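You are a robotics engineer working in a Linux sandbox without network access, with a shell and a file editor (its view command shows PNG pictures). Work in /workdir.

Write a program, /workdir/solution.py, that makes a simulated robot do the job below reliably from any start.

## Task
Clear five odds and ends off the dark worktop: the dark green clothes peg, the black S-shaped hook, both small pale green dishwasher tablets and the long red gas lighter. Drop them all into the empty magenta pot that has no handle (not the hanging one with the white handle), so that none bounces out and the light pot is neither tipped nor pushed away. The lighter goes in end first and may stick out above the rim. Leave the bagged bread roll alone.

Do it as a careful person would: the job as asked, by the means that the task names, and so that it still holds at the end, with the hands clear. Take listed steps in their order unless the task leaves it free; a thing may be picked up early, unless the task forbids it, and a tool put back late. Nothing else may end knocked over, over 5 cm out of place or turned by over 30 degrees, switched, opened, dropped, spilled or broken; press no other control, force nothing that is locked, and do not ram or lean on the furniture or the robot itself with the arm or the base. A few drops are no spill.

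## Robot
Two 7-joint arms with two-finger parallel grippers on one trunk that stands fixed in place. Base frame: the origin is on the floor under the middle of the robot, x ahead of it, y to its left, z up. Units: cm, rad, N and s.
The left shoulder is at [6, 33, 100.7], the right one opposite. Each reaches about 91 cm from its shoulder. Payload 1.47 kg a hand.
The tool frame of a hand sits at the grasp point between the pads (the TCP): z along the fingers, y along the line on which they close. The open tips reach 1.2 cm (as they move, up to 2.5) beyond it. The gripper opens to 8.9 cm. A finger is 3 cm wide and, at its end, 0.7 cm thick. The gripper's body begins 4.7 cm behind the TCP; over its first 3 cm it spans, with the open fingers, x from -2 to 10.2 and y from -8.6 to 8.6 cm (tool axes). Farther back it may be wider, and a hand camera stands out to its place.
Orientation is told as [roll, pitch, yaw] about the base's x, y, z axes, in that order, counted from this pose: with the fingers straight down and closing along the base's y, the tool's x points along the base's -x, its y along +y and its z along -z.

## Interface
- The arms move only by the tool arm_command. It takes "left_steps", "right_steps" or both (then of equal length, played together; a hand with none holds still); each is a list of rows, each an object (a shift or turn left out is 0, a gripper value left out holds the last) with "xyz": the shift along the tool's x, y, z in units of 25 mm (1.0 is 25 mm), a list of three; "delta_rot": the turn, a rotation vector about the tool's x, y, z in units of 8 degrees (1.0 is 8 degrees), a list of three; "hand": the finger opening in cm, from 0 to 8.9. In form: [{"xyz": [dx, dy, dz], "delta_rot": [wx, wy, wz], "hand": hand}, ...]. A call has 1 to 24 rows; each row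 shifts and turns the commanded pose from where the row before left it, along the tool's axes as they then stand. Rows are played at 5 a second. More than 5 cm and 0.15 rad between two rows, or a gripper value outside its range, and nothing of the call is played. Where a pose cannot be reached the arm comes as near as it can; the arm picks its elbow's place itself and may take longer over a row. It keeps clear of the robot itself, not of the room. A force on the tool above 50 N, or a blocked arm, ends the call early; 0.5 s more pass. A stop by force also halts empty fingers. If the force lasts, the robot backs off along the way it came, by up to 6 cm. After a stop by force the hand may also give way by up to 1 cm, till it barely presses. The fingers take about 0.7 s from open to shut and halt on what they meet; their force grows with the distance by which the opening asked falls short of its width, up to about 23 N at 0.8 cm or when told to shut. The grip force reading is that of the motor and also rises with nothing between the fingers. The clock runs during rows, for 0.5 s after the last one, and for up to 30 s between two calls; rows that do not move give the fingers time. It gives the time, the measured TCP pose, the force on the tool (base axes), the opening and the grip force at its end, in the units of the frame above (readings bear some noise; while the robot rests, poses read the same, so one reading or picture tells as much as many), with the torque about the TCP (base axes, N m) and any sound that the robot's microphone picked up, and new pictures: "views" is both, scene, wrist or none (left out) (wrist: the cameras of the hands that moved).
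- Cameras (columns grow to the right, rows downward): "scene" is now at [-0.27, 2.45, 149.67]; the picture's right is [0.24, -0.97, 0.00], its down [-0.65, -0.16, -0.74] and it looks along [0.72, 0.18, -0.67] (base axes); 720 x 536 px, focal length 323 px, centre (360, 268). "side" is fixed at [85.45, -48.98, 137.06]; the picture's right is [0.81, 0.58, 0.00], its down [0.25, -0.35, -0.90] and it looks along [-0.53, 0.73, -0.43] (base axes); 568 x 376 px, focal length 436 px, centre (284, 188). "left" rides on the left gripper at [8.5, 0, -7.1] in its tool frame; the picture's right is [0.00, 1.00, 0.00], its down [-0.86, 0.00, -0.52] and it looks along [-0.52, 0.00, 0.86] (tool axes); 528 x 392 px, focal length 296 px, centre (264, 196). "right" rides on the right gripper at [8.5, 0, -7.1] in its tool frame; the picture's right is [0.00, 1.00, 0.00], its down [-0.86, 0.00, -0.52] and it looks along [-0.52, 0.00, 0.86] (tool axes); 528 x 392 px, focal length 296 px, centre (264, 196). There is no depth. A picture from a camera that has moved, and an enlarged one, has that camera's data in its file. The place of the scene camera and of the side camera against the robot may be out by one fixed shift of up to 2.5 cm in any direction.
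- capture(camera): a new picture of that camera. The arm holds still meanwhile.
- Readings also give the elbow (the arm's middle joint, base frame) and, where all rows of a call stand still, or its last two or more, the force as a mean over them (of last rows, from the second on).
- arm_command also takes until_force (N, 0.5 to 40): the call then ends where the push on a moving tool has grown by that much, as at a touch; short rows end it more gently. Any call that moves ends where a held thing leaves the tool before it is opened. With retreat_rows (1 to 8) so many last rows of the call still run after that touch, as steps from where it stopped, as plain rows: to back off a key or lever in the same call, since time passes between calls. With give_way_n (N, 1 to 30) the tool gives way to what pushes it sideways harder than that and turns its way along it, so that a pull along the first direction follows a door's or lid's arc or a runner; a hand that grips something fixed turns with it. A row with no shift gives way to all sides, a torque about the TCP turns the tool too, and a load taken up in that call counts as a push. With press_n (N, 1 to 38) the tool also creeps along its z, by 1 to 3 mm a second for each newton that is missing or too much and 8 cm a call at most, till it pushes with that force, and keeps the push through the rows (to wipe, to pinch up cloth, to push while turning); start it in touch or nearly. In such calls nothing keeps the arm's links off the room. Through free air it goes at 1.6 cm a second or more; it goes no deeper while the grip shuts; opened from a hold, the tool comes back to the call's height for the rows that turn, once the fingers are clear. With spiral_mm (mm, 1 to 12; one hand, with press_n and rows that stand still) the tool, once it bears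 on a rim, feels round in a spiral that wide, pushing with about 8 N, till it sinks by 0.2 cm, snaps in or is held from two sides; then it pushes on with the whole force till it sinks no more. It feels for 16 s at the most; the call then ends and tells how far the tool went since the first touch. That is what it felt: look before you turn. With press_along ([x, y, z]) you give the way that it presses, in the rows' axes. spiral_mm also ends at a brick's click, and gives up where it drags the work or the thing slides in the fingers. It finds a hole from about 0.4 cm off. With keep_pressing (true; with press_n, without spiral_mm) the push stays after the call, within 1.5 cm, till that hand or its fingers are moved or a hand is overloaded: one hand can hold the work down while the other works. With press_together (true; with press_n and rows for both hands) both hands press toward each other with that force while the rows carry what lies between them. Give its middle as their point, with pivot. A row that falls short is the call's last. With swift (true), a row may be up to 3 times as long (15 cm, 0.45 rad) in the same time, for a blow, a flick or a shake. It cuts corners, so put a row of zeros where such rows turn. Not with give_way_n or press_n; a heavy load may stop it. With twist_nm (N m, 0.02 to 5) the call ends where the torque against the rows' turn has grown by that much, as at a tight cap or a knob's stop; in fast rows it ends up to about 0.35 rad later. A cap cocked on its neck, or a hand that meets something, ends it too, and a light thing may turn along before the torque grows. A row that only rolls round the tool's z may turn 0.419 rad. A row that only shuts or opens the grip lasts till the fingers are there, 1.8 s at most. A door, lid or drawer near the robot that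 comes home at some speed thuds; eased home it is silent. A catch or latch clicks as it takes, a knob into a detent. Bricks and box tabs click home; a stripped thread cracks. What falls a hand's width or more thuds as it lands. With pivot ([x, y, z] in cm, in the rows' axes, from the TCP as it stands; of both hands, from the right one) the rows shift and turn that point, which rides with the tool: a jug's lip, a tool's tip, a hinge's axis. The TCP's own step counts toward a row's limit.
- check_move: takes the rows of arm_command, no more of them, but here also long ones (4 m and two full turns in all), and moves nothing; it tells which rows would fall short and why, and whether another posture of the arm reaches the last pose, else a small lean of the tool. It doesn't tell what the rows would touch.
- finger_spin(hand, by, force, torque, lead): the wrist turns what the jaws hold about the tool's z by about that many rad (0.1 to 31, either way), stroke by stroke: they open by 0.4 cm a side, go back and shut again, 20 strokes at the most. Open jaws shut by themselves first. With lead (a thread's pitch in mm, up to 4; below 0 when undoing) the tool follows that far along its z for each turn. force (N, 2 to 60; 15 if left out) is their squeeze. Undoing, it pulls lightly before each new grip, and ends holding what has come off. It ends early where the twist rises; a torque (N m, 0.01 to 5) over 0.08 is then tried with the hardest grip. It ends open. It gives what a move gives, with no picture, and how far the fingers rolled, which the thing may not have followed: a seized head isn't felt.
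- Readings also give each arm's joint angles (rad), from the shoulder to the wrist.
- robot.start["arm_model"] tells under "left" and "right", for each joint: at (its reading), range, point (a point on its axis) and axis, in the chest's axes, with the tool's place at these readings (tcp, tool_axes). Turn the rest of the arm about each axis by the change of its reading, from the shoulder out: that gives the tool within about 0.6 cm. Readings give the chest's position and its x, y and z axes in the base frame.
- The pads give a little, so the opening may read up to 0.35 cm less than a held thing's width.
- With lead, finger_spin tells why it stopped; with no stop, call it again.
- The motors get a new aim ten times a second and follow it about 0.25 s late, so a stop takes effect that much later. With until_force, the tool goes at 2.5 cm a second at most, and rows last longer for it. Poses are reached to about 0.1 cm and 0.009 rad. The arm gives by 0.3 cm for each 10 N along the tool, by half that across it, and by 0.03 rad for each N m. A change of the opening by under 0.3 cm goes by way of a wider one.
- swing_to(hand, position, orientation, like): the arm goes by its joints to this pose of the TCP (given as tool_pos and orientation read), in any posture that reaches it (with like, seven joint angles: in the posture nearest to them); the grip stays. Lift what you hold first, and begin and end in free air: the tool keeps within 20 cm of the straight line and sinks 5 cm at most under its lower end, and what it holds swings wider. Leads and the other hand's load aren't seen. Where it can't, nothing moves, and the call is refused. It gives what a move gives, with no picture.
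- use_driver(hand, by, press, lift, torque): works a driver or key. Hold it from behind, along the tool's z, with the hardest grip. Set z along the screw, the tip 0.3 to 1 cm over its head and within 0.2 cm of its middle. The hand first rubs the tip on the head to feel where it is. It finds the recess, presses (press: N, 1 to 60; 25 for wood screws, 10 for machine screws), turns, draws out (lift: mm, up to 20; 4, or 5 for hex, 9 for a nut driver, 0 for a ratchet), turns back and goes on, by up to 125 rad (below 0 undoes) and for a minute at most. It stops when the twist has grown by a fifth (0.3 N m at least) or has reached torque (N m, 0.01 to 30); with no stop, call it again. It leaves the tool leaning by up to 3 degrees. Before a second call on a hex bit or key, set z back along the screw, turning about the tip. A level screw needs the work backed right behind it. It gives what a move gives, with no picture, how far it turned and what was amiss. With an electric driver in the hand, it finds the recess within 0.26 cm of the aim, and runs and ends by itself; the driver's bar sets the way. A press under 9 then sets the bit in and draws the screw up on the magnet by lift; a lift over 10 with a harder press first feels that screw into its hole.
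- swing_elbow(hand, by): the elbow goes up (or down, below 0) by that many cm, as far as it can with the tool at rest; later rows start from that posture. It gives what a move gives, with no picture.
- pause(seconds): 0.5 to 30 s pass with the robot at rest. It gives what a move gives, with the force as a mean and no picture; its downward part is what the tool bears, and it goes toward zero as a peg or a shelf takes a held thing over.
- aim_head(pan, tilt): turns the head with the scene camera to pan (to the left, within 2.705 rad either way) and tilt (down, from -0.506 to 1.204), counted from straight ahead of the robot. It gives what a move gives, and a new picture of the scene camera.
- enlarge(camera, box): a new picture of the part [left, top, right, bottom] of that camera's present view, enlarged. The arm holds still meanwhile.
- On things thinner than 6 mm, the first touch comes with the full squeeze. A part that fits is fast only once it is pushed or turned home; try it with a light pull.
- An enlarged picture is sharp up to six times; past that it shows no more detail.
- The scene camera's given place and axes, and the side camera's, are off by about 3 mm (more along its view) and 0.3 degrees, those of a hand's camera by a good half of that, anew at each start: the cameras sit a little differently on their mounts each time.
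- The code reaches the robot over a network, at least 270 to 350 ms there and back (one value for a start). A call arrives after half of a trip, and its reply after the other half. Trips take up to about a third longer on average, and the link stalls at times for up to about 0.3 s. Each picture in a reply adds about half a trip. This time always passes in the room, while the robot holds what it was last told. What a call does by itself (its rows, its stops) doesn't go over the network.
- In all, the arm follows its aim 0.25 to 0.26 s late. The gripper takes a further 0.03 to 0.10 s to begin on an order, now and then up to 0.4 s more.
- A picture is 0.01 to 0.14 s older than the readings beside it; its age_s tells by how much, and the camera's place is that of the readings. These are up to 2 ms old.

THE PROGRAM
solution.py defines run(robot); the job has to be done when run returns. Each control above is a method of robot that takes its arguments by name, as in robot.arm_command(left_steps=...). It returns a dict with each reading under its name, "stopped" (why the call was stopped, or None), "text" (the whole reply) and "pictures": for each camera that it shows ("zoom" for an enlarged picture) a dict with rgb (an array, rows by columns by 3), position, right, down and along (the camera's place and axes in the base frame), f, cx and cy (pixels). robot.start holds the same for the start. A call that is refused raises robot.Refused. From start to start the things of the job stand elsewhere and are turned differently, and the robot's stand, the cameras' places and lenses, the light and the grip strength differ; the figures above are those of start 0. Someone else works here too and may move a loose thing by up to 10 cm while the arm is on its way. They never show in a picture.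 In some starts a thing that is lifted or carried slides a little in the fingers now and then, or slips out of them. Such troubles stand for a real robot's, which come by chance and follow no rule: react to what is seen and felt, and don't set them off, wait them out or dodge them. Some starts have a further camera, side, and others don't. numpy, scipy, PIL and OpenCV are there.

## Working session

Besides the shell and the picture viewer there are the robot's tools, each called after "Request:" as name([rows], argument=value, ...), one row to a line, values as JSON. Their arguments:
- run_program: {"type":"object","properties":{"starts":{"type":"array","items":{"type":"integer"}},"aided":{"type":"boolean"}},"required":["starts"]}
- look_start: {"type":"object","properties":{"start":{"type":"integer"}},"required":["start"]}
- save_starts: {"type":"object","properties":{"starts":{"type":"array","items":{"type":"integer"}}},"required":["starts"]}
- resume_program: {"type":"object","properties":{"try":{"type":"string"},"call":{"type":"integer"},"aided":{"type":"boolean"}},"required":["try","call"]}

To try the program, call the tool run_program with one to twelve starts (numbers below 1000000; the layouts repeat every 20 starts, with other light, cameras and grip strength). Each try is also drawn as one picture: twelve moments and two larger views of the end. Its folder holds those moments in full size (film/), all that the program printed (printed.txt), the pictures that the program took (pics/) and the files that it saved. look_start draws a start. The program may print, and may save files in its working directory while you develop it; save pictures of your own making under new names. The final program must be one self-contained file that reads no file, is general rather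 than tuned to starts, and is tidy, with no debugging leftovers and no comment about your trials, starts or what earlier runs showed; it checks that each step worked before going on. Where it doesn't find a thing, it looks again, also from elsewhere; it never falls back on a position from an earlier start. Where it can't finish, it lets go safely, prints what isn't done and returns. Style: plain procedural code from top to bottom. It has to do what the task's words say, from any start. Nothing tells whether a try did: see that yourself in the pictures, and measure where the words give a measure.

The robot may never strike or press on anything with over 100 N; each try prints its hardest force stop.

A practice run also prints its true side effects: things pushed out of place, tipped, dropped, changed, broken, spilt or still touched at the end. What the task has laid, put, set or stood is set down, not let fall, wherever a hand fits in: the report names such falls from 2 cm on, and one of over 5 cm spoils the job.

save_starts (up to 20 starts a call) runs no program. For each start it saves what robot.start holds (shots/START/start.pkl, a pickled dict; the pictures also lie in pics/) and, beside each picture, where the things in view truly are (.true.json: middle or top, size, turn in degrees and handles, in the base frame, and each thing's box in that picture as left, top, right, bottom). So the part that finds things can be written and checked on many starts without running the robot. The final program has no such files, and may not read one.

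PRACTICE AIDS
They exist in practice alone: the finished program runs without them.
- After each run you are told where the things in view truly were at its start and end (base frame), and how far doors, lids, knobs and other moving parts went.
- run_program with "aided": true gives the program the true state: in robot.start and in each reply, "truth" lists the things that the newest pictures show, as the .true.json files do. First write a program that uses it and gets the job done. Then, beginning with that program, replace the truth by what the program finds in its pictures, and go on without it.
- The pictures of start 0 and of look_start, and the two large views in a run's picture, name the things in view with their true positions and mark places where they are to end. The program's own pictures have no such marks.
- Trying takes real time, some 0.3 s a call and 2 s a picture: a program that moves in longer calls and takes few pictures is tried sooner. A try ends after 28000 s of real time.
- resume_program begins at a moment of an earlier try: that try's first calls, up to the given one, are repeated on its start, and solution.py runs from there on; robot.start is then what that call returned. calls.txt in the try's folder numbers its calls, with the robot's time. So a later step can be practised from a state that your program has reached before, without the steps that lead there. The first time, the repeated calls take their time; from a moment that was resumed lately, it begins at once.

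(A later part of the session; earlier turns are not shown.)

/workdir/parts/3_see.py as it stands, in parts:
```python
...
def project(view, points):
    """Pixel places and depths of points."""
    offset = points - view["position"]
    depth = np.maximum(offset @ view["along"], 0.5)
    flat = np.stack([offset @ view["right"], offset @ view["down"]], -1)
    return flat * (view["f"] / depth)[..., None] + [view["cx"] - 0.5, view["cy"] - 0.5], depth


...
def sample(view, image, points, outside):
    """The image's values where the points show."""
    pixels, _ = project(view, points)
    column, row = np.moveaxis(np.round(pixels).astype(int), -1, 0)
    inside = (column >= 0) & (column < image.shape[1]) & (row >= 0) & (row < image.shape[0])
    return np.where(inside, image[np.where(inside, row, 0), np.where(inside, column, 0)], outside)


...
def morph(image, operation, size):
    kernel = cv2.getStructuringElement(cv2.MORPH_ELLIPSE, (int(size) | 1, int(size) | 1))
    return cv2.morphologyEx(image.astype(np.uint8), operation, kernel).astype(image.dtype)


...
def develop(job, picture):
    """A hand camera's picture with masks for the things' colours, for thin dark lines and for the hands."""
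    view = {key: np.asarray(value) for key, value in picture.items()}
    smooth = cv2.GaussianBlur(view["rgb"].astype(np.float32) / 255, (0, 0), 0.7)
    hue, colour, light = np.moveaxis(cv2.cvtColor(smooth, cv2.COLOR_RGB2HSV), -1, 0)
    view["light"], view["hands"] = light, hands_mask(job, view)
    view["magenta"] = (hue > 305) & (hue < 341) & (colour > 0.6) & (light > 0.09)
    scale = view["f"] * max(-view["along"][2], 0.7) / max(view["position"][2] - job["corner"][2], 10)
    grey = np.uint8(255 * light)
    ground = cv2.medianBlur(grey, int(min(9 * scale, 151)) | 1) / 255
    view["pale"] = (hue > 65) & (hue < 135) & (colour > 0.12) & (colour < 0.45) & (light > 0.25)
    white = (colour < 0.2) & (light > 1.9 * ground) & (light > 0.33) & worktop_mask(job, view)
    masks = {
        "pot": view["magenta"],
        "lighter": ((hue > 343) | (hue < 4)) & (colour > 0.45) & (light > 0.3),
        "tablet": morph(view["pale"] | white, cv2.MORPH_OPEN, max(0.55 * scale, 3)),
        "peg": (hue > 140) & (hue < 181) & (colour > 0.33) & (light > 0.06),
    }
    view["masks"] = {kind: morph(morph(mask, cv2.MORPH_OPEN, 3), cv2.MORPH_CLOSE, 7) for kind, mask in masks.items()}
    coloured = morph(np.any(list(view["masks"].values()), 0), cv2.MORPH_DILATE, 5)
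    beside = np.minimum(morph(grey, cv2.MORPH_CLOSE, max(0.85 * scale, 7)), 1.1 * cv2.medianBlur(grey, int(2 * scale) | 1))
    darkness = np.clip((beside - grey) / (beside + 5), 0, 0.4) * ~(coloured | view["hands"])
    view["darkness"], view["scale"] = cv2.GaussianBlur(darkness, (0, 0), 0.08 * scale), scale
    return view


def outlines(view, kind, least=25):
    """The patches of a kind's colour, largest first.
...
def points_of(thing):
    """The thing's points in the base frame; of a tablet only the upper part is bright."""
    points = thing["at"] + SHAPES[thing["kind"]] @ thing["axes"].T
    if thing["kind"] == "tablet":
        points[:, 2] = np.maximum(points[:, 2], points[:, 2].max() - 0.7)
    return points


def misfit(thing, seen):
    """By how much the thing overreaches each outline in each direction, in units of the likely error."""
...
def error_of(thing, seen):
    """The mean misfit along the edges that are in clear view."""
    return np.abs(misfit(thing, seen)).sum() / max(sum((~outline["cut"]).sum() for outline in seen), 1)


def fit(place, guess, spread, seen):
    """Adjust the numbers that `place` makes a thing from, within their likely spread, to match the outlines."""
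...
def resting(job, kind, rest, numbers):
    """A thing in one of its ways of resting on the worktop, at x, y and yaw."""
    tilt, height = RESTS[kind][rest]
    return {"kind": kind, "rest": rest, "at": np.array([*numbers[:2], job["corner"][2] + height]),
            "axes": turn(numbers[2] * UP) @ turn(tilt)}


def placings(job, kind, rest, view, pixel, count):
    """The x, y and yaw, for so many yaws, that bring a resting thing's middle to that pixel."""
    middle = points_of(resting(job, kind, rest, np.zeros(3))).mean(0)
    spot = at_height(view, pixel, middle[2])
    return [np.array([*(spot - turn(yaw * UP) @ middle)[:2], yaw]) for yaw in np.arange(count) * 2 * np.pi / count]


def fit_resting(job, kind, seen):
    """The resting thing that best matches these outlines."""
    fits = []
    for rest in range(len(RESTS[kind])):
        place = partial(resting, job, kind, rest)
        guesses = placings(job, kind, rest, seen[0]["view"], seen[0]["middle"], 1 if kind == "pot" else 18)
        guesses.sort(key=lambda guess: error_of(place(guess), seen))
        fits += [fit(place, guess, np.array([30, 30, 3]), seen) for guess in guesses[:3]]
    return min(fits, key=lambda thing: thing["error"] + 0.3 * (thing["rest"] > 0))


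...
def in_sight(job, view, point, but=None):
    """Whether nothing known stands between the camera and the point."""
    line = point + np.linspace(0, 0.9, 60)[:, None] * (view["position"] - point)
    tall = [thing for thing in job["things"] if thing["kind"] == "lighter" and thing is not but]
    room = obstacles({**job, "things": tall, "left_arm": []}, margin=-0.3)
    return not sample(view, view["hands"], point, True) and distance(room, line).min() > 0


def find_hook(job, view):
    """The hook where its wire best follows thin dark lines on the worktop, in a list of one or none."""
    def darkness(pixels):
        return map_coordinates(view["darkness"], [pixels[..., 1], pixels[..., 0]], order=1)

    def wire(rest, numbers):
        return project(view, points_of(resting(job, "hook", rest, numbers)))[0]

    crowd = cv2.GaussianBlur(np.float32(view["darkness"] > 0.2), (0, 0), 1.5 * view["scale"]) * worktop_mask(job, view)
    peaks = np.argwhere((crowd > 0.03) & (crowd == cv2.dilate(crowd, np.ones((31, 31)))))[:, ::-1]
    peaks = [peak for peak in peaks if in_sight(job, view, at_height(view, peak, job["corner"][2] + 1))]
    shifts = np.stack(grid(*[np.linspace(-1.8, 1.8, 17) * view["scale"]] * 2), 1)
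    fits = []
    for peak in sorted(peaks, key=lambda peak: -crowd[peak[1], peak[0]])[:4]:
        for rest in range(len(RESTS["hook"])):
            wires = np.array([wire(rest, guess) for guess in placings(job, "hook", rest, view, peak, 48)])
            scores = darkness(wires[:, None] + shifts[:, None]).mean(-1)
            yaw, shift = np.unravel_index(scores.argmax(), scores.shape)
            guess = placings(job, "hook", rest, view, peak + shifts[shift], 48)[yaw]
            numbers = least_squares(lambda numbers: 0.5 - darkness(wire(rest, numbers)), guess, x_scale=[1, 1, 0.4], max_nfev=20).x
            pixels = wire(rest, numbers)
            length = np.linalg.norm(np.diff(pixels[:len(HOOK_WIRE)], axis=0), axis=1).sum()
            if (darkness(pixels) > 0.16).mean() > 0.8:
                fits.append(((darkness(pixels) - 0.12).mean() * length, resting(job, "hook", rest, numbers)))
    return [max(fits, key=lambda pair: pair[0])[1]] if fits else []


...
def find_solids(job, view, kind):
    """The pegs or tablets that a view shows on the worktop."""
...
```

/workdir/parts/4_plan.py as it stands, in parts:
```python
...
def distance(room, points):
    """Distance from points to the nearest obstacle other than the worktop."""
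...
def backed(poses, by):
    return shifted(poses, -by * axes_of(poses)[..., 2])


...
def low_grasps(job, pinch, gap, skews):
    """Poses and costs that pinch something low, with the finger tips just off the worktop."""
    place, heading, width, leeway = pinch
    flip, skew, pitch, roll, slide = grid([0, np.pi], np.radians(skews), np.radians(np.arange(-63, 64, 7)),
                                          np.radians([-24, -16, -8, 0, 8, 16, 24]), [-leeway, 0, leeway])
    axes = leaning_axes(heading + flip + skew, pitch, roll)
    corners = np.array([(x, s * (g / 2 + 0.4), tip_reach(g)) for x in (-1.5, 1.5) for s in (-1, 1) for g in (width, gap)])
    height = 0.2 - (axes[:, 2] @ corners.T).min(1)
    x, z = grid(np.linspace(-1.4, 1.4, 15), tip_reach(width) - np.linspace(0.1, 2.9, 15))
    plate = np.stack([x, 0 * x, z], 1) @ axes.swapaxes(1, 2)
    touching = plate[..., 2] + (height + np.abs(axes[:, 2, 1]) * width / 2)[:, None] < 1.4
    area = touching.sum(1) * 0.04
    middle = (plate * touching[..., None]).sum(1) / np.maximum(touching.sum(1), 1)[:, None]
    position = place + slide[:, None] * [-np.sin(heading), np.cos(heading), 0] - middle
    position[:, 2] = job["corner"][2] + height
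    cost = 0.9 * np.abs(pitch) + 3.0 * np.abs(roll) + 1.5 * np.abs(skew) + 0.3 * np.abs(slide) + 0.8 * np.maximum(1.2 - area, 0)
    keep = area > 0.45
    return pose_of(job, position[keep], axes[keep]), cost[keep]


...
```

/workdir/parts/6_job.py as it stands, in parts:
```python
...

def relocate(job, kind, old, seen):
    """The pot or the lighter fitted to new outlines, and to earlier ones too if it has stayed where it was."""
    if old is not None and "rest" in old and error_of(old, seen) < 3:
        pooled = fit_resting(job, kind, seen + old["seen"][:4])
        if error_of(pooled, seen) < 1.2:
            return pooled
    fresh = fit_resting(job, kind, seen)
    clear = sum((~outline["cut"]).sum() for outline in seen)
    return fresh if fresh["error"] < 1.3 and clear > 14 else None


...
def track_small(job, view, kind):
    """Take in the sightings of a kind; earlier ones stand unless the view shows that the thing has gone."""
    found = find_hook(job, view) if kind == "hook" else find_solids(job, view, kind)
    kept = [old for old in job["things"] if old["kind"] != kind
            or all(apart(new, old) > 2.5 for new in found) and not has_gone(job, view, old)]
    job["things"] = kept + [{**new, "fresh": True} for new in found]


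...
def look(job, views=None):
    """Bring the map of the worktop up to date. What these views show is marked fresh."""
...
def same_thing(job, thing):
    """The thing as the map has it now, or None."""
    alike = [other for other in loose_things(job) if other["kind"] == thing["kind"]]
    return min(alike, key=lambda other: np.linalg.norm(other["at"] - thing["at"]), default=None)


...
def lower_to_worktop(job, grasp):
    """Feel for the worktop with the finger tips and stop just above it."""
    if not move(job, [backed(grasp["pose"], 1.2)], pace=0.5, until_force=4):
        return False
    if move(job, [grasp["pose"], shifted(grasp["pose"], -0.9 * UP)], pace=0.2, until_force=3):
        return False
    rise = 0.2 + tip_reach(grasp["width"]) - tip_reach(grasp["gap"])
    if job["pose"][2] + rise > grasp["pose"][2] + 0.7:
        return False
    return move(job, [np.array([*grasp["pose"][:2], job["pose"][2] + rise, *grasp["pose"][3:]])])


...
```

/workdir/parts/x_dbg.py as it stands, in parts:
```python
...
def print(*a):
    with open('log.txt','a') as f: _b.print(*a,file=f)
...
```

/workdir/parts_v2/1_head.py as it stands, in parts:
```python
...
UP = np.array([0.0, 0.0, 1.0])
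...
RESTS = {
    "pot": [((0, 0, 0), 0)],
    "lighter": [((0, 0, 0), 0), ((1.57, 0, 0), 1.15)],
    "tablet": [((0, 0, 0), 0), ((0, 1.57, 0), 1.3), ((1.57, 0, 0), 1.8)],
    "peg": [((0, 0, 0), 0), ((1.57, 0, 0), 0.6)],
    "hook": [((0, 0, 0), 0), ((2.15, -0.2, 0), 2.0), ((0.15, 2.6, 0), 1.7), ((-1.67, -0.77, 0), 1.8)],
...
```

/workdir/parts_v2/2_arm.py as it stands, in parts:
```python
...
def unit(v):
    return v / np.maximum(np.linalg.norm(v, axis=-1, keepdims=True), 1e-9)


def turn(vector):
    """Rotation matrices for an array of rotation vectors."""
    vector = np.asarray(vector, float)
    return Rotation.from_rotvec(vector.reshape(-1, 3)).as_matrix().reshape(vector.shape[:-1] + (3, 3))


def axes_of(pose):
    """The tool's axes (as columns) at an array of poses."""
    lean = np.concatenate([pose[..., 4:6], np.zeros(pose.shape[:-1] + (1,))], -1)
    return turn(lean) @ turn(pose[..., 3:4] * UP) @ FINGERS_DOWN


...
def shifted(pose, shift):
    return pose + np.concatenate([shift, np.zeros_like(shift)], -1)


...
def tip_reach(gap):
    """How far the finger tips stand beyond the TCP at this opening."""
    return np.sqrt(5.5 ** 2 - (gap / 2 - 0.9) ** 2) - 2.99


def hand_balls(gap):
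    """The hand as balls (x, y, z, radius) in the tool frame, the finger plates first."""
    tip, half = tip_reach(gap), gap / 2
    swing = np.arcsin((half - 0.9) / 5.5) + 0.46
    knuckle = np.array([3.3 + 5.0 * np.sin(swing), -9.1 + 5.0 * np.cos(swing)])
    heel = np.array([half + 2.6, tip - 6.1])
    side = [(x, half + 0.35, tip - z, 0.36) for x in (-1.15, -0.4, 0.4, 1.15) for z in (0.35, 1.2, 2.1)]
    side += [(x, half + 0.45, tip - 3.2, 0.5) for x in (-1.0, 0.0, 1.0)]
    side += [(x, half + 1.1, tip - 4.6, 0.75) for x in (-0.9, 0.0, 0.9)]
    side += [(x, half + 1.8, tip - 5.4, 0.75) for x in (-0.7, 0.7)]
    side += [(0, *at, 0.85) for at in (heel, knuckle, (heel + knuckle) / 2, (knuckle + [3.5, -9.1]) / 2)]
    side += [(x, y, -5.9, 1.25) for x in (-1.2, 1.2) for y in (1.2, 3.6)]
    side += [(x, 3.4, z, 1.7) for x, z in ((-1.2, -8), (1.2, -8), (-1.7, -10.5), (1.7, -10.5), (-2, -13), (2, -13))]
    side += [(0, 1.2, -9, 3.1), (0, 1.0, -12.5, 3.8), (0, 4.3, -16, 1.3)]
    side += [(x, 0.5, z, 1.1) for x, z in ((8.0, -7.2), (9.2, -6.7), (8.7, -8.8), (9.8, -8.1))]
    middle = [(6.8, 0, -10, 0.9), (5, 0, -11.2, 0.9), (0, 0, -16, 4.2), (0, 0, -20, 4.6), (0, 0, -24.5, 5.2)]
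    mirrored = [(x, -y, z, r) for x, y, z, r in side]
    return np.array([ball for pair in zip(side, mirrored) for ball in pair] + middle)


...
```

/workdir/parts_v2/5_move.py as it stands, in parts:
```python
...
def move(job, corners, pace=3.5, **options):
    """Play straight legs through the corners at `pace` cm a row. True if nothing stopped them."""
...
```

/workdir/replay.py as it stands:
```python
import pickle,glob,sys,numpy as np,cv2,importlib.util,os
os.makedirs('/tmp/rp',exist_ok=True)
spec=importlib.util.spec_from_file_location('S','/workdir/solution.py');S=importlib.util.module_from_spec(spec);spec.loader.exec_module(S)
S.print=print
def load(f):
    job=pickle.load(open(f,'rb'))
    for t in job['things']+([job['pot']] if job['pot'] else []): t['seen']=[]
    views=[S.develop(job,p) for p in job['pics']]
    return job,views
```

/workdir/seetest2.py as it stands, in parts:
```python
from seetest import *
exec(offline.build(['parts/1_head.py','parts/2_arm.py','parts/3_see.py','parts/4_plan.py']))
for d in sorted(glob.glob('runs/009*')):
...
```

View /tmp/m.jpg

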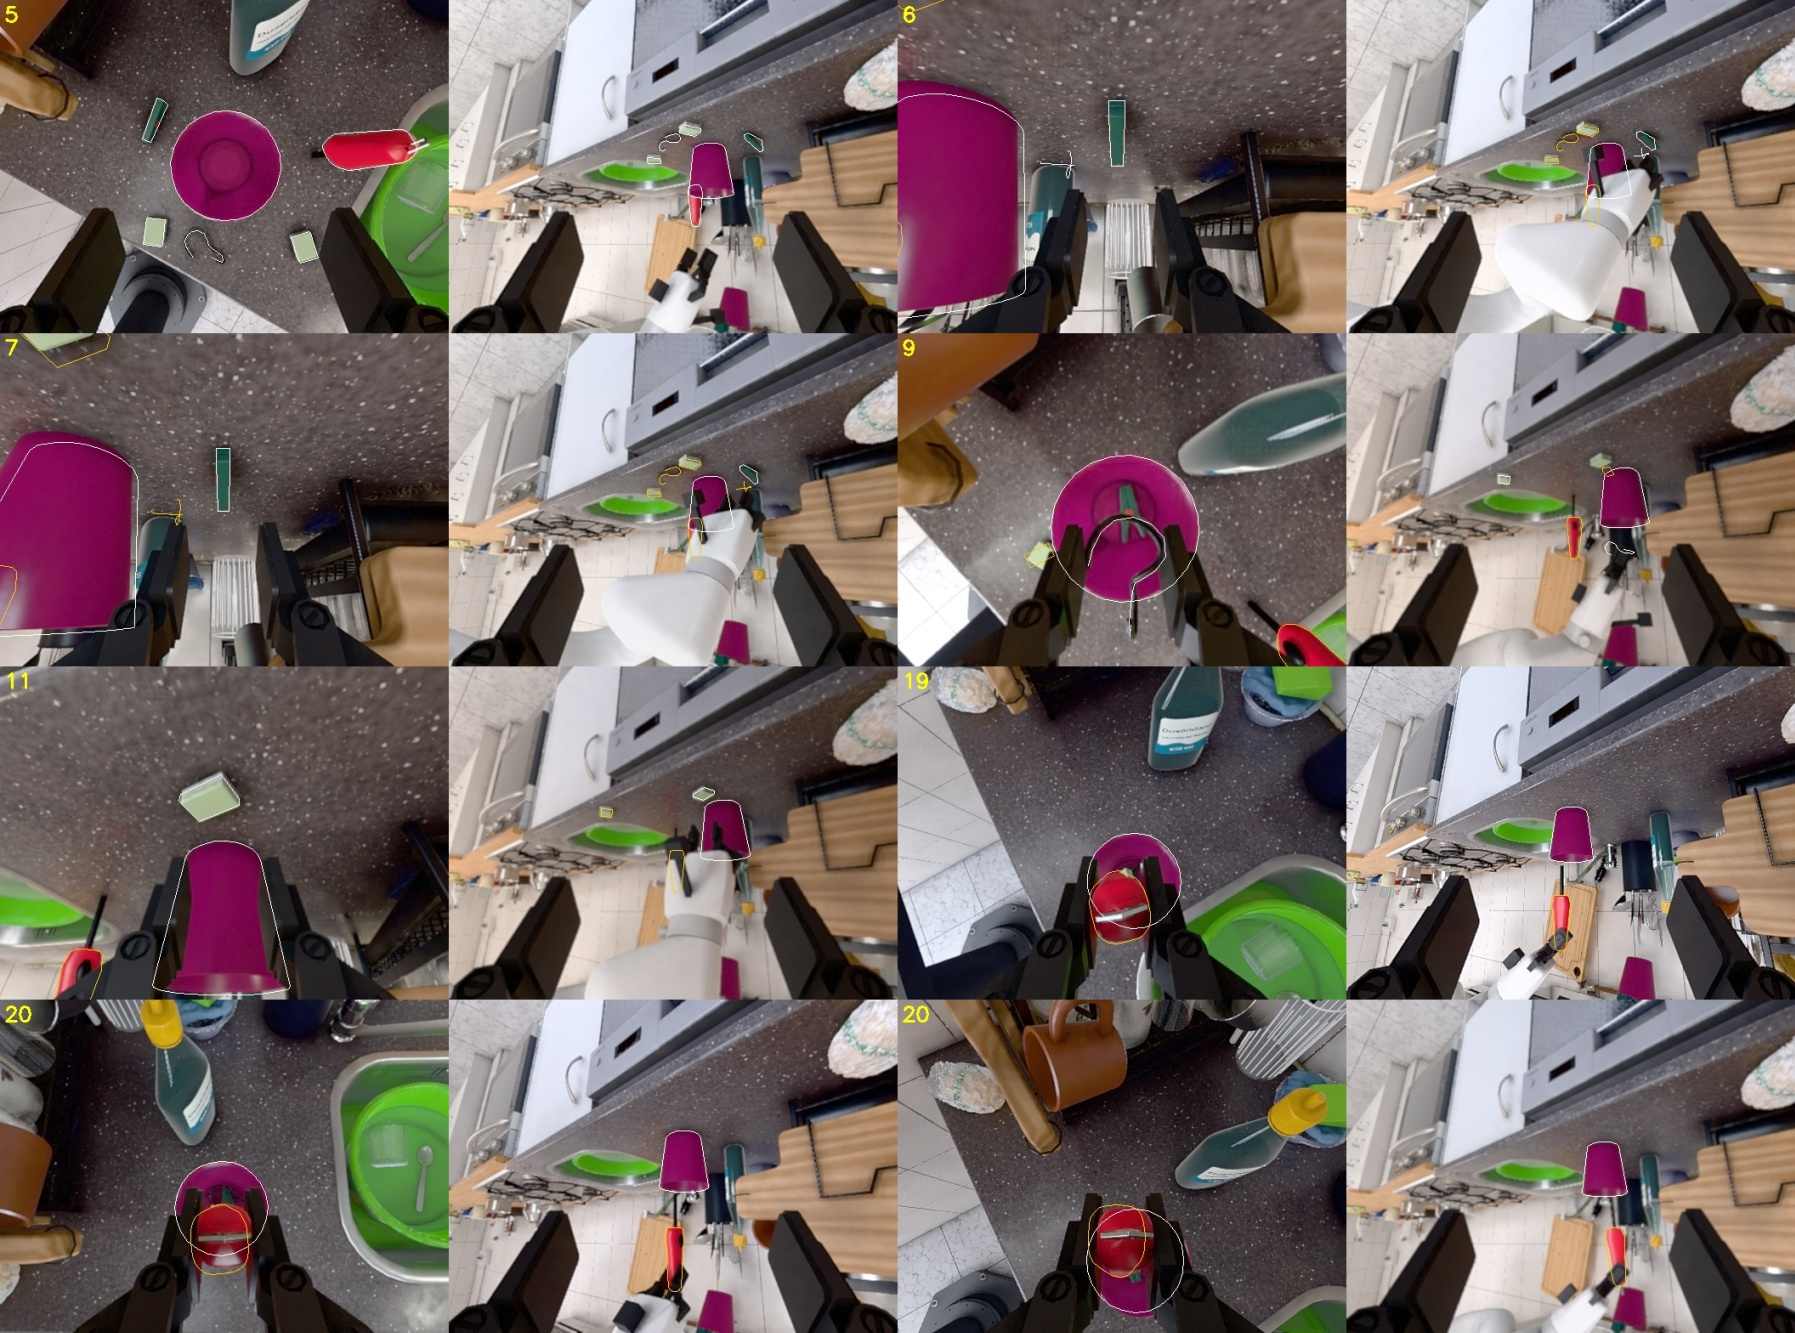

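```bash
cd /workdir && python3 - <<'EOF'
p='parts/3_see.py';s=open(p).read()
s=s.replace('''    view["masks"] = {kind: morph(morph(mask, cv2.MORPH_OPEN, 3), cv2.MORPH_CLOSE, 7) for kind, mask in masks.items()}
''','''    view["masks"] = {kind: morph(morph(mask, cv2.MORPH_OPEN, 3), cv2.MORPH_CLOSE, 25 if kind == "lighter" else 7)
                     for kind, mask in masks.items()}
''')
s=s.replace('''    """A thing in one of its ways of resting on the worktop, at x, y and yaw."""
    tilt, height = RESTS[kind][rest]
    return {"kind": kind, "rest": rest, "at": np.array([*numbers[:2], job["corner"][2] + height]),
            "axes": turn(numbers[2] * UP) @ turn(tilt)}
''','''    """A thing in one of its ways of resting, at yaw, x, y and, if given, that much above the worktop's height."""
    tilt, height = RESTS[kind][rest]
    at = np.array([*numbers[1:3], job["corner"][2] + height + sum(numbers[3:])])
    return {"kind": kind, "rest": rest, "at": at, "axes": turn(numbers[0] * UP) @ turn(tilt)}
''')
s=s.replace('''"""The x, y and yaw, for so many yaws,''','''"""The yaw, x and y, for so many yaws,''')
s=s.replace('''np.array([*(spot - turn(yaw * UP) @ middle)[:2], yaw])''','''np.array([yaw, *(spot - turn(yaw * UP) @ middle)[:2]])''')
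s=s.replace('''fit(place, guess, np.array([30, 30, 3]), seen)''','''fit(place, np.append(guess, 0), np.array([3, 30, 30, 0.15]), seen)''')
s=s.replace("x_scale=[1, 1, 0.4]","x_scale=[0.4, 1, 1]")
s=s.replace('''    """Whether nothing known stands between the camera and the point."""
''','''    """Whether the camera looks well down on the point, with nothing known in between."""
''')
s=s.replace('''    return not sample(view, view["hands"], point, True) and distance(room, line).min() > 0''','''    steep = unit(view["position"] - point)[2] > 0.42
    return steep and not sample(view, view["hands"], point, True) and distance(room, line).min() > 0''')
open(p,'w').write(s)

p='parts/6_job.py';s=open(p).read()
s=s.replace('''def relocate(job, kind, old, seen):
    """The pot or the lighter fitted to new outlines, and to earlier ones too if it has stayed where it was."""
    if old is not None and "rest" in old and error_of(old, seen) < 3:
        pooled = fit_resting(job, kind, seen + old["seen"][:4])
        if error_of(pooled, seen) < 1.2:
            return pooled
    fresh = fit_resting(job, kind, seen)
''','''def pooled(job, old, seen):
    """A thing fitted to new outlines together with its earlier ones, or None if it hasn't stayed where it was."""
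    if old is None or "rest" not in old or "seen" not in old or error_of(old, seen) > 4:
        return None
    thing = fit_resting(job, old["kind"], seen + old["seen"][:4])
    return thing if error_of(thing, seen) < 1.2 else None


def relocate(job, kind, old, seen):
    """The pot or the lighter where these outlines show it, or None."""
    stayed = pooled(job, old, seen)
    if stayed is not None:
        return stayed
    fresh = fit_resting(job, kind, seen)
''')
s=s.replace('''    found = find_hook(job, view) if kind == "hook" else find_solids(job, view, kind)
    kept =''','''    found = find_hook(job, view) if kind == "hook" else find_solids(job, view, kind)
    found = [pooled(job, same_thing(job, new), new.get("seen")) or new for new in found]
    kept =''')
s=s.replace('''    """Feel for the worktop with the finger tips and stop just above it."""
    if not move(job, [backed(grasp["pose"], 1.2)], pace=0.5, until_force=4):
        return False
    if move(job, [grasp["pose"], shifted(grasp["pose"], -0.9 * UP)], pace=0.2, until_force=3):
        return False
    rise = 0.2 + tip_reach(grasp["width"]) - tip_reach(grasp["gap"])
    if job["pose"][2] + rise > grasp["pose"][2] + 0.7:
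        return False
    return move(job, [np.array([*grasp["pose"][:2], job["pose"][2] + rise, *grasp["pose"][3:]])])
''','''    """Feel for the worktop with the finger tips, correct its height and stop just above it. True if it was there."""
    if not move(job, [backed(grasp["pose"], 1.2)], pace=0.5, until_force=4):
        return False
    if move(job, [grasp["pose"], shifted(grasp["pose"], -1.6 * UP)], pace=0.2, until_force=3):
        return False
    higher = job["pose"][2] + lowest_tip(axes_of(job["pose"]), grasp["gap"]) - job["corner"][2]
    print("  higher", round(higher, 2), round(job["corner"][2] + higher, 2))  # DEBUG
    if higher > 0.7:
        return False
    job["corner"] = job["corner"] + np.clip(higher, -0.4, 0.3) * UP
    return move(job, [shifted(grasp["pose"], higher * UP)])
''')
open(p,'w').write(s)

p='parts/4_plan.py';s=open(p).read()
s=s.replace('''    corners = np.array([(x, s * (g / 2 + 0.4), tip_reach(g)) for x in (-1.5, 1.5) for s in (-1, 1) for g in (width, gap)])
    height = 0.2 - (axes[:, 2] @ corners.T).min(1)
''','''    height = 0.2 - np.minimum(lowest_tip(axes, width), lowest_tip(axes, gap))
''')
open(p,'w').write(s)
p='parts/2_arm.py';s=open(p).read()
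s=s.replace('''def hand_balls(gap):''','''def lowest_tip(axes, gap):
    """Height of the lowest corner of the finger tips, from the TCP."""
    corners = np.array([(x, side * (gap / 2 + 0.4), tip_reach(gap)) for x in (-1.5, 1.5) for side in (-1, 1)])
    return (axes[..., 2, :] @ corners.T).min(-1)


def hand_balls(gap):''')
open(p,'w').write(s)
EOF
./build.sh; cat > /tmp/t3.py <<'EOF'
import sys; sys.path.insert(0,'/workdir')
from replay import *
import time
np.set_printoptions(precision=2,suppress=True,linewidth=200)
def seq(run,idx):
    state=None
    for i in idx:
        job,views=load('/workdir/runs/%s/look%03d.pkl'%(run,i))
        if state: job['things'],job['pot']=state
        else: job['things']=[]
        t=time.time();S.dump=lambda *a:None;S.show=lambda *a:None
        S.look(job,views);state=job['things'],job['pot']
        print(run,i,'%.1fs'%(time.time()-t),'pot',job['pot']['at'],round(job['pot']['error'],2),' | '.join('%s%s r%s %s e%.2f n%d'%(t['kind'][:3],'*' if t.get('fresh') else '',t.get('rest'),t['at'].round(1),t.get('error',0),len(t.get('seen',[]))) for t in job['things']))
seq('011_start46',[3,4,5,6,7])
seq('011_start47',[3,4,5,7,8,10,11,12])
seq('010_start40',[3,4,5,7,8,10])
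EOF
python3 /tmp/t3.py
```

```text
1261 solution.py
011_start46 3 1.9s pot [70.62  3.74 86.76] 0.68 lig* r0 [78.3 -6.6 86.3] e0.58 n2 | hoo* r0 [59.1  0.8 86.8] e0.00 n0 | tab* r0 [58.   7.7 86.8] e0.22 n1 | tab* r0 [ 66.3 -11.2  86.8] e0.23 n1
011_start46 4 2.0s pot [70.61  3.69 86.8 ] 0.56 tab r0 [ 66.3 -11.2  86.8] e0.23 n1 | lig* r0 [78.3 -6.7 86.3] e0.88 n4 | peg* r0 [71.1 15.1 86.8] e0.21 n1 | hoo* r0 [59.1  0.8 86.8] e0.00 n0 | tab* r0 [58.   7.6 86.9] e0.26 n2
011_start46 5 2.4s pot [70.61  3.67 86.77] 0.55 lig* r0 [78.3 -6.7 86.2] e0.65 n6 | peg* r0 [71.1 15.1 86.7] e0.28 n2 | hoo* r0 [59.1  0.8 86.8] e0.00 n0 | tab* r0 [58.   7.6 86.9] e0.28 n3 | tab* r0 [ 66.3 -11.3  86.9] e0.27 n2
011_start46 6 1.5s pot [70.61  3.67 86.77] 0.55 lig r0 [78.3 -6.7 86.2] e0.65 n6 | hoo r0 [59.1  0.8 86.8] e0.00 n0 | tab r0 [58.   7.6 86.9] e0.28 n3 | tab r0 [ 66.3 -11.3  86.9] e0.27 n2 | peg* r0 [70.2 14.7 86.4] e0.31 n1
011_start46 7 1.6s pot [70.61  3.67 86.77] 0.55 lig r0 [78.3 -6.7 86.2] e0.65 n6 | hoo r0 [59.1  0.8 86.8] e0.00 n0 | tab r0 [58.   7.6 86.9] e0.28 n3 | tab r0 [ 66.3 -11.3  86.9] e0.27 n2 | peg* r0 [70.4 14.7 86.3] e0.24 n2
011_start47 3 2.4s pot [69.07  8.52 86.76] 0.58 lig* r0 [73.7 -9.6 86.6] e0.58 n2 | peg* r0 [64.8 -6.7 86.8] e0.22 n1 | hoo* r0 [54.1  0.4 86.8] e0.00 n0 | tab* r0 [59.1 10.3 86.8] e0.25 n1 | tab* r0 [ 52.  -13.   86.8] e0.24 n1
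011_start47 4 3.0s pot [69.15  8.61 86.69] 0.64 tab r0 [ 52.  -13.   86.8] e0.24 n1 | lig* r0 [73.8 -9.6 86.5] e0.65 n4 | peg* r0 [64.8 -6.7 86.7] e0.36 n2 | hoo* r0 [54.2  0.6 86.8] e0.00 n0 | tab* r0 [59.1 10.3 86.8] e0.28 n2
011_start47 5 2.3s pot [69.13  8.58 86.68] 0.68 tab r0 [ 52.  -13.   86.8] e0.24 n1 | lig r0 [73.8 -9.6 86.5] e0.65 n4 | hoo r0 [54.2  0.6 86.8] e0.00 n0 | tab r0 [59.1 10.3 86.8] e0.28 n2 | peg* r0 [64.7 -6.7 86.3] e0.42 n3
011_start47 7 1.1s pot [69.15  8.62 86.69] 0.66 tab r0 [ 52.  -13.   86.8] e0.24 n1 | hoo r0 [54.2  0.6 86.8] e0.00 n0 | peg r0 [64.7 -6.7 86.3] e0.42 n3 | lig* r0 [73.8 -9.6 86.5] e0.67 n6 | tab* r2 [59.5 10.5 88.6] e0.70 n1
011_start47 8 2.8s pot [69.16  8.62 86.66] 0.7 peg r0 [64.7 -6.7 86.3] e0.42 n3 | lig r0 [73.8 -9.6 86.5] e0.67 n6 | tab r2 [59.5 10.5 88.6] e0.70 n1 | hoo* r0 [54.   0.8 86.8] e0.00 n0 | tab* r0 [ 52.  -13.   86.7] e0.31 n2 | tab* r2 [ 70.5 -12.9  88.5] e1.08 n1
011_start47 10 1.5s pot [69.14  8.6  86.64] 0.73 peg r0 [64.7 -6.7 86.3] e0.42 n3 | tab r2 [59.5 10.5 88.6] e0.70 n1 | tab r0 [ 52.  -13.   86.7] e0.31 n2 | lig* r0 [73.7 -9.7 86.4] e0.69 n6
011_start47 11 0.9s pot [68.34  8.76 86.8 ] 0.66 peg r0 [64.7 -6.7 86.3] e0.42 n3 | tab r0 [ 52.  -13.   86.7] e0.31 n2 | lig* r0 [73.7 -9.7 86.5] e0.76 n5 | tab* r0 [58.5 10.5 86.8] e0.32 n1
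011_start47 12 1.4s pot [68.44  8.62 86.78] 0.83 peg r0 [64.7 -6.7 86.3] e0.42 n3 | tab r0 [ 52.  -13.   86.7] e0.31 n2 | lig r0 [73.7 -9.7 86.5] e0.76 n5 | tab* r0 [58.7 10.3 86.6] e0.46 n2
010_start40 3 1.7s pot [63.12  9.1  86.37] 0.61 lig* r0 [49.1 -3.  86.4] e0.38 n2 | peg* r0 [57.5  1.2 86.4] e0.25 n1 | hoo* r0 [49.1  5.4 86.4] e0.00 n0 | tab* r0 [54.8 14.7 86.3] e0.27 n1 | tab* r0 [56.3 -6.7 86.4] e0.27 n1
010_start40 4 2.4s pot [63.11  9.04 86.39] 0.66 lig* r0 [49.2 -3.1 86.4] e0.52 n4 | peg* r0 [57.5  1.1 86.4] e0.27 n2 | hoo* r0 [49.1  5.4 86.4] e0.00 n0 | tab* r0 [56.3 -6.8 86.4] e0.32 n2 | tab* r0 [54.8 14.7 86.4] e0.30 n2
010_start40 5 2.9s pot [62.99  9.02 86.34] 1.25 hoo r0 [49.1  5.4 86.4] e0.00 n0 | tab r0 [54.8 14.7 86.4] e0.30 n2 | lig* r0 [49.5 -3.4 86.3] e1.24 n2 | peg* r0 [57.4  1.1 86.4] e0.38 n3 | tab* r0 [56.3 -6.7 86.6] e0.41 n3
010_start40 7 2.6s pot [63.07  9.02 86.36] 0.94 hoo r0 [49.1  5.4 86.4] e0.00 n0 | peg r0 [57.4  1.1 86.4] e0.38 n3 | tab r0 [56.3 -6.7 86.6] e0.41 n3 | lig* r0 [49.4 -3.3 86.3] e0.85 n4 | tab* r0 [54.8 14.7 86.4] e0.31 n3
010_start40 8 2.3s pot [63.07  9.04 86.37] 0.85 peg r0 [57.4  1.1 86.4] e0.38 n3 | tab r0 [56.3 -6.7 86.6] e0.41 n3 | lig r0 [49.4 -3.3 86.3] e0.85 n4 | tab r0 [54.8 14.7 86.4] e0.31 n3 | hoo* r0 [49.   5.5 86.4] e0.00 n0
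010_start40 10 2.3s pot [63.08  9.02 86.38] 0.78 tab r0 [56.3 -6.7 86.6] e0.41 n3 | tab r0 [54.8 14.7 86.4] e0.31 n3 | hoo r0 [49.   5.5 86.4] e0.00 n0 | lig* r0 [49.3 -3.2 86.3] e0.83 n6
```

```bash
cd /workdir && cat > /tmp/t4.py <<'EOF'
import sys; sys.path.insert(0,'/workdir')
from replay import *
np.set_printoptions(precision=1,suppress=True,linewidth=200)
ims=[]
for run,i,kind,at,yaw in (('011_start47',11,'pot',(69.1,8.7),0),('011_start46',6,'pot',(70.5,3.4),0),('011_start47',7,'tablet',(59.0,10.3),16),('011_start47',8,'tablet',(52,-13),34),('010_start40',5,'pot',(63,9),0),('010_start40',5,'lighter',(49.1,-3),146)):
    job,views=load('/workdir/runs/%s/look%03d.pkl'%(run,i))
    job['corner'][2]=86.5
    t=S.resting(job,kind,0,np.array([np.radians(yaw),*at]))
    for v in views[:1 if kind=='tablet' else 2]:
        o=S.outlines(v,kind)[:1 if kind!='tablet' else 3]
        for oo in o: print(run,i,kind,oo['middle'],S.misfit(t,[oo]),oo['cut'].astype(int).sum(),round(S.error_of(t,[oo]),2))
    v=views[0];im=v['rgb'][:,:,::-1].copy()
    for m,c in ((v['hands'],(0,255,255)),(v['masks'][kind],(0,0,255))):
        cs,_=cv2.findContours(m.astype('u1'),cv2.RETR_LIST,cv2.CHAIN_APPROX_NONE);cv2.drawContours(im,cs,-1,c,1)
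    cv2.polylines(im,[cv2.convexHull(np.round(S.project(v,S.points_of(t))[0]).astype('i4'))],True,(255,255,255),1)
    ims.append(im)
cv2.imwrite('/tmp/m.jpg',np.vstack([np.hstack(ims[:3]),np.hstack(ims[3:])]))
EOF
python3 /tmp/t4.py
```

```text
011_start47 11 pot [263.2 299.2] [ 0.1  0.1  0.1  0.1  0.   0.  -0.3 -0.6  0.   0.   0.1  0.1  0.1 -0.5 -0.8 -1.  -1.4 -1.4 -1.1 -1.2 -1.1 -0.7 -0.7 -0.3] 16 1.45
011_start47 11 pot [325.1 188.6] [ 1.1  2.1  0.1  0.   0.   0.   0.   0.1  0.1  0.1  0.1  0.   0.  -0.7 -0.5 -0.2 -0.2  0.3  1.1  1.1  1.4  1.6  1.7  0.8] 11 1.03
011_start46 6 pot [ 68.7 226.6] [ 1.8  3.6  0.1  0.1  0.   0.   1.3  0.2  0.5  0.6  0.8  0.9  0.9  0.4 -1.  -2.8 -4.  -4.6 -3.4 -2.2 -1.6 -0.9  0.   0.6] 15 3.6
011_start46 6 pot [335.9 363.1] [-11.5 -35.9 -57.8 -75.7 -88.6 -95.6 -94.2 -82.5 -66.5 -47.7 -25.9  -2.4  21.3  48.1  70.3  87.5  98.7 104.  103.4  96.3  81.9  62.2  38.1  11.5] 9 100.5
011_start47 7 tablet [360.1 110.5] [ -88.4  -64.1  -33.1    0.7   31.4   54.3   72.3   84.5   94.    97.9   94.6   84.9   69.5   49.1   27.7    4.8  -20.4  -50.8  -79.7 -103.2 -116.5 -121.2 -118.1 -106.9] 0 69.5
011_start47 7 tablet [323.7 361.7] [-54.  -68.1 -75.3 -76.7 -73.3 -64.9 -52.5 -36.5 -14.8   0.2   0.6   1.    1.3   1.4   1.5   1.5   1.4   1.2   1.    0.6   0.3  -3.4 -21.5 -38.3] 24 591.35
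011_start47 7 tablet [506.1 342.4] [-149.8 -154.3 -146.  -127.1 -103.8  -75.2  -41.7   -5.4   34.3   72.1  104.9  130.4  147.1  153.2  151.2  139.3    2.3    1.6    0.8   -5.4  -45.5  -81.9 -112.8 -135.9] 12 176.84
011_start47 8 tablet [357.8  20.7] [ -53.9  -19.    17.3   52.4   83.5  109.1  124.5  131.1  128.6  118.4  102.    78.5    0.9    0.2  -27.4  -62.5  -93.4 -115.7 -129.5 -141.5 -143.8 -135.5 -115.2  -87.1] 12 172.58
011_start47 8 tablet [242.  319.6] [-0.3 -0.2 -0.1  0.  -0.4 -0.1  0.3  0.2 -0.  -0.  -0.  -0.  -0.  -0.1  0.2  0.5  0.5  0.8  1.2  1.4  1.4  1.   0.6  0.2] 0 0.39
011_start47 8 tablet [226.6 267.3] [ 11.9  16.5  20.   22.1  22.5  22.1  21.   18.1  13.9  10.1   7.4   4.3  -1.3  -8.7 -15.2 -20.6 -24.8 -25.2 -23.5 -20.3 -15.9 -10.3  -2.2   5.7] 0 15.14
010_start40 5 pot [ 79.6 113.2] [-0.5 -0.7 -0.6 -0.5 -0.1  0.   0.4  0.   0.2  0.5  1.1  1.7  2.4  2.5  2.5  2.3  2.   1.7  1.2  0.4 -0.2 -1.1 -1.  -1. ] 15 2.73
010_start40 5 pot [310.4 184.8] [-0.7 -0.4 -0.6 -0.6 -0.9 -0.9 -0.8  0.5  1.2  1.7  1.8  1.8  1.7  0.1 -0.  -0.3 -0.5 -0.7 -0.5 -0.9 -1.2 -0.9 -0.8 -0.8] 0 0.84
010_start40 5 lighter [303.3 362.7] [0.5 1.  1.4 1.8 2.  2.1 2.1 1.9 1.7 1.3 0.9 0.5 0.  0.  0.  0.  0.  0.1 0.1 0.1 0.2 0.2 0.2 0.3] 24 18.36
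010_start40 5 lighter [199.8 215.5] [ 0.6  0.   0.   0.   0.8  0.8  0.8  0.9  1.2  1.5  1.2  1.2  0.5  0.9  0.9  0.9  0.5  0.2 -0.4 -0.4 -0.1  0.5  0.6  0.5] 3 0.74
```

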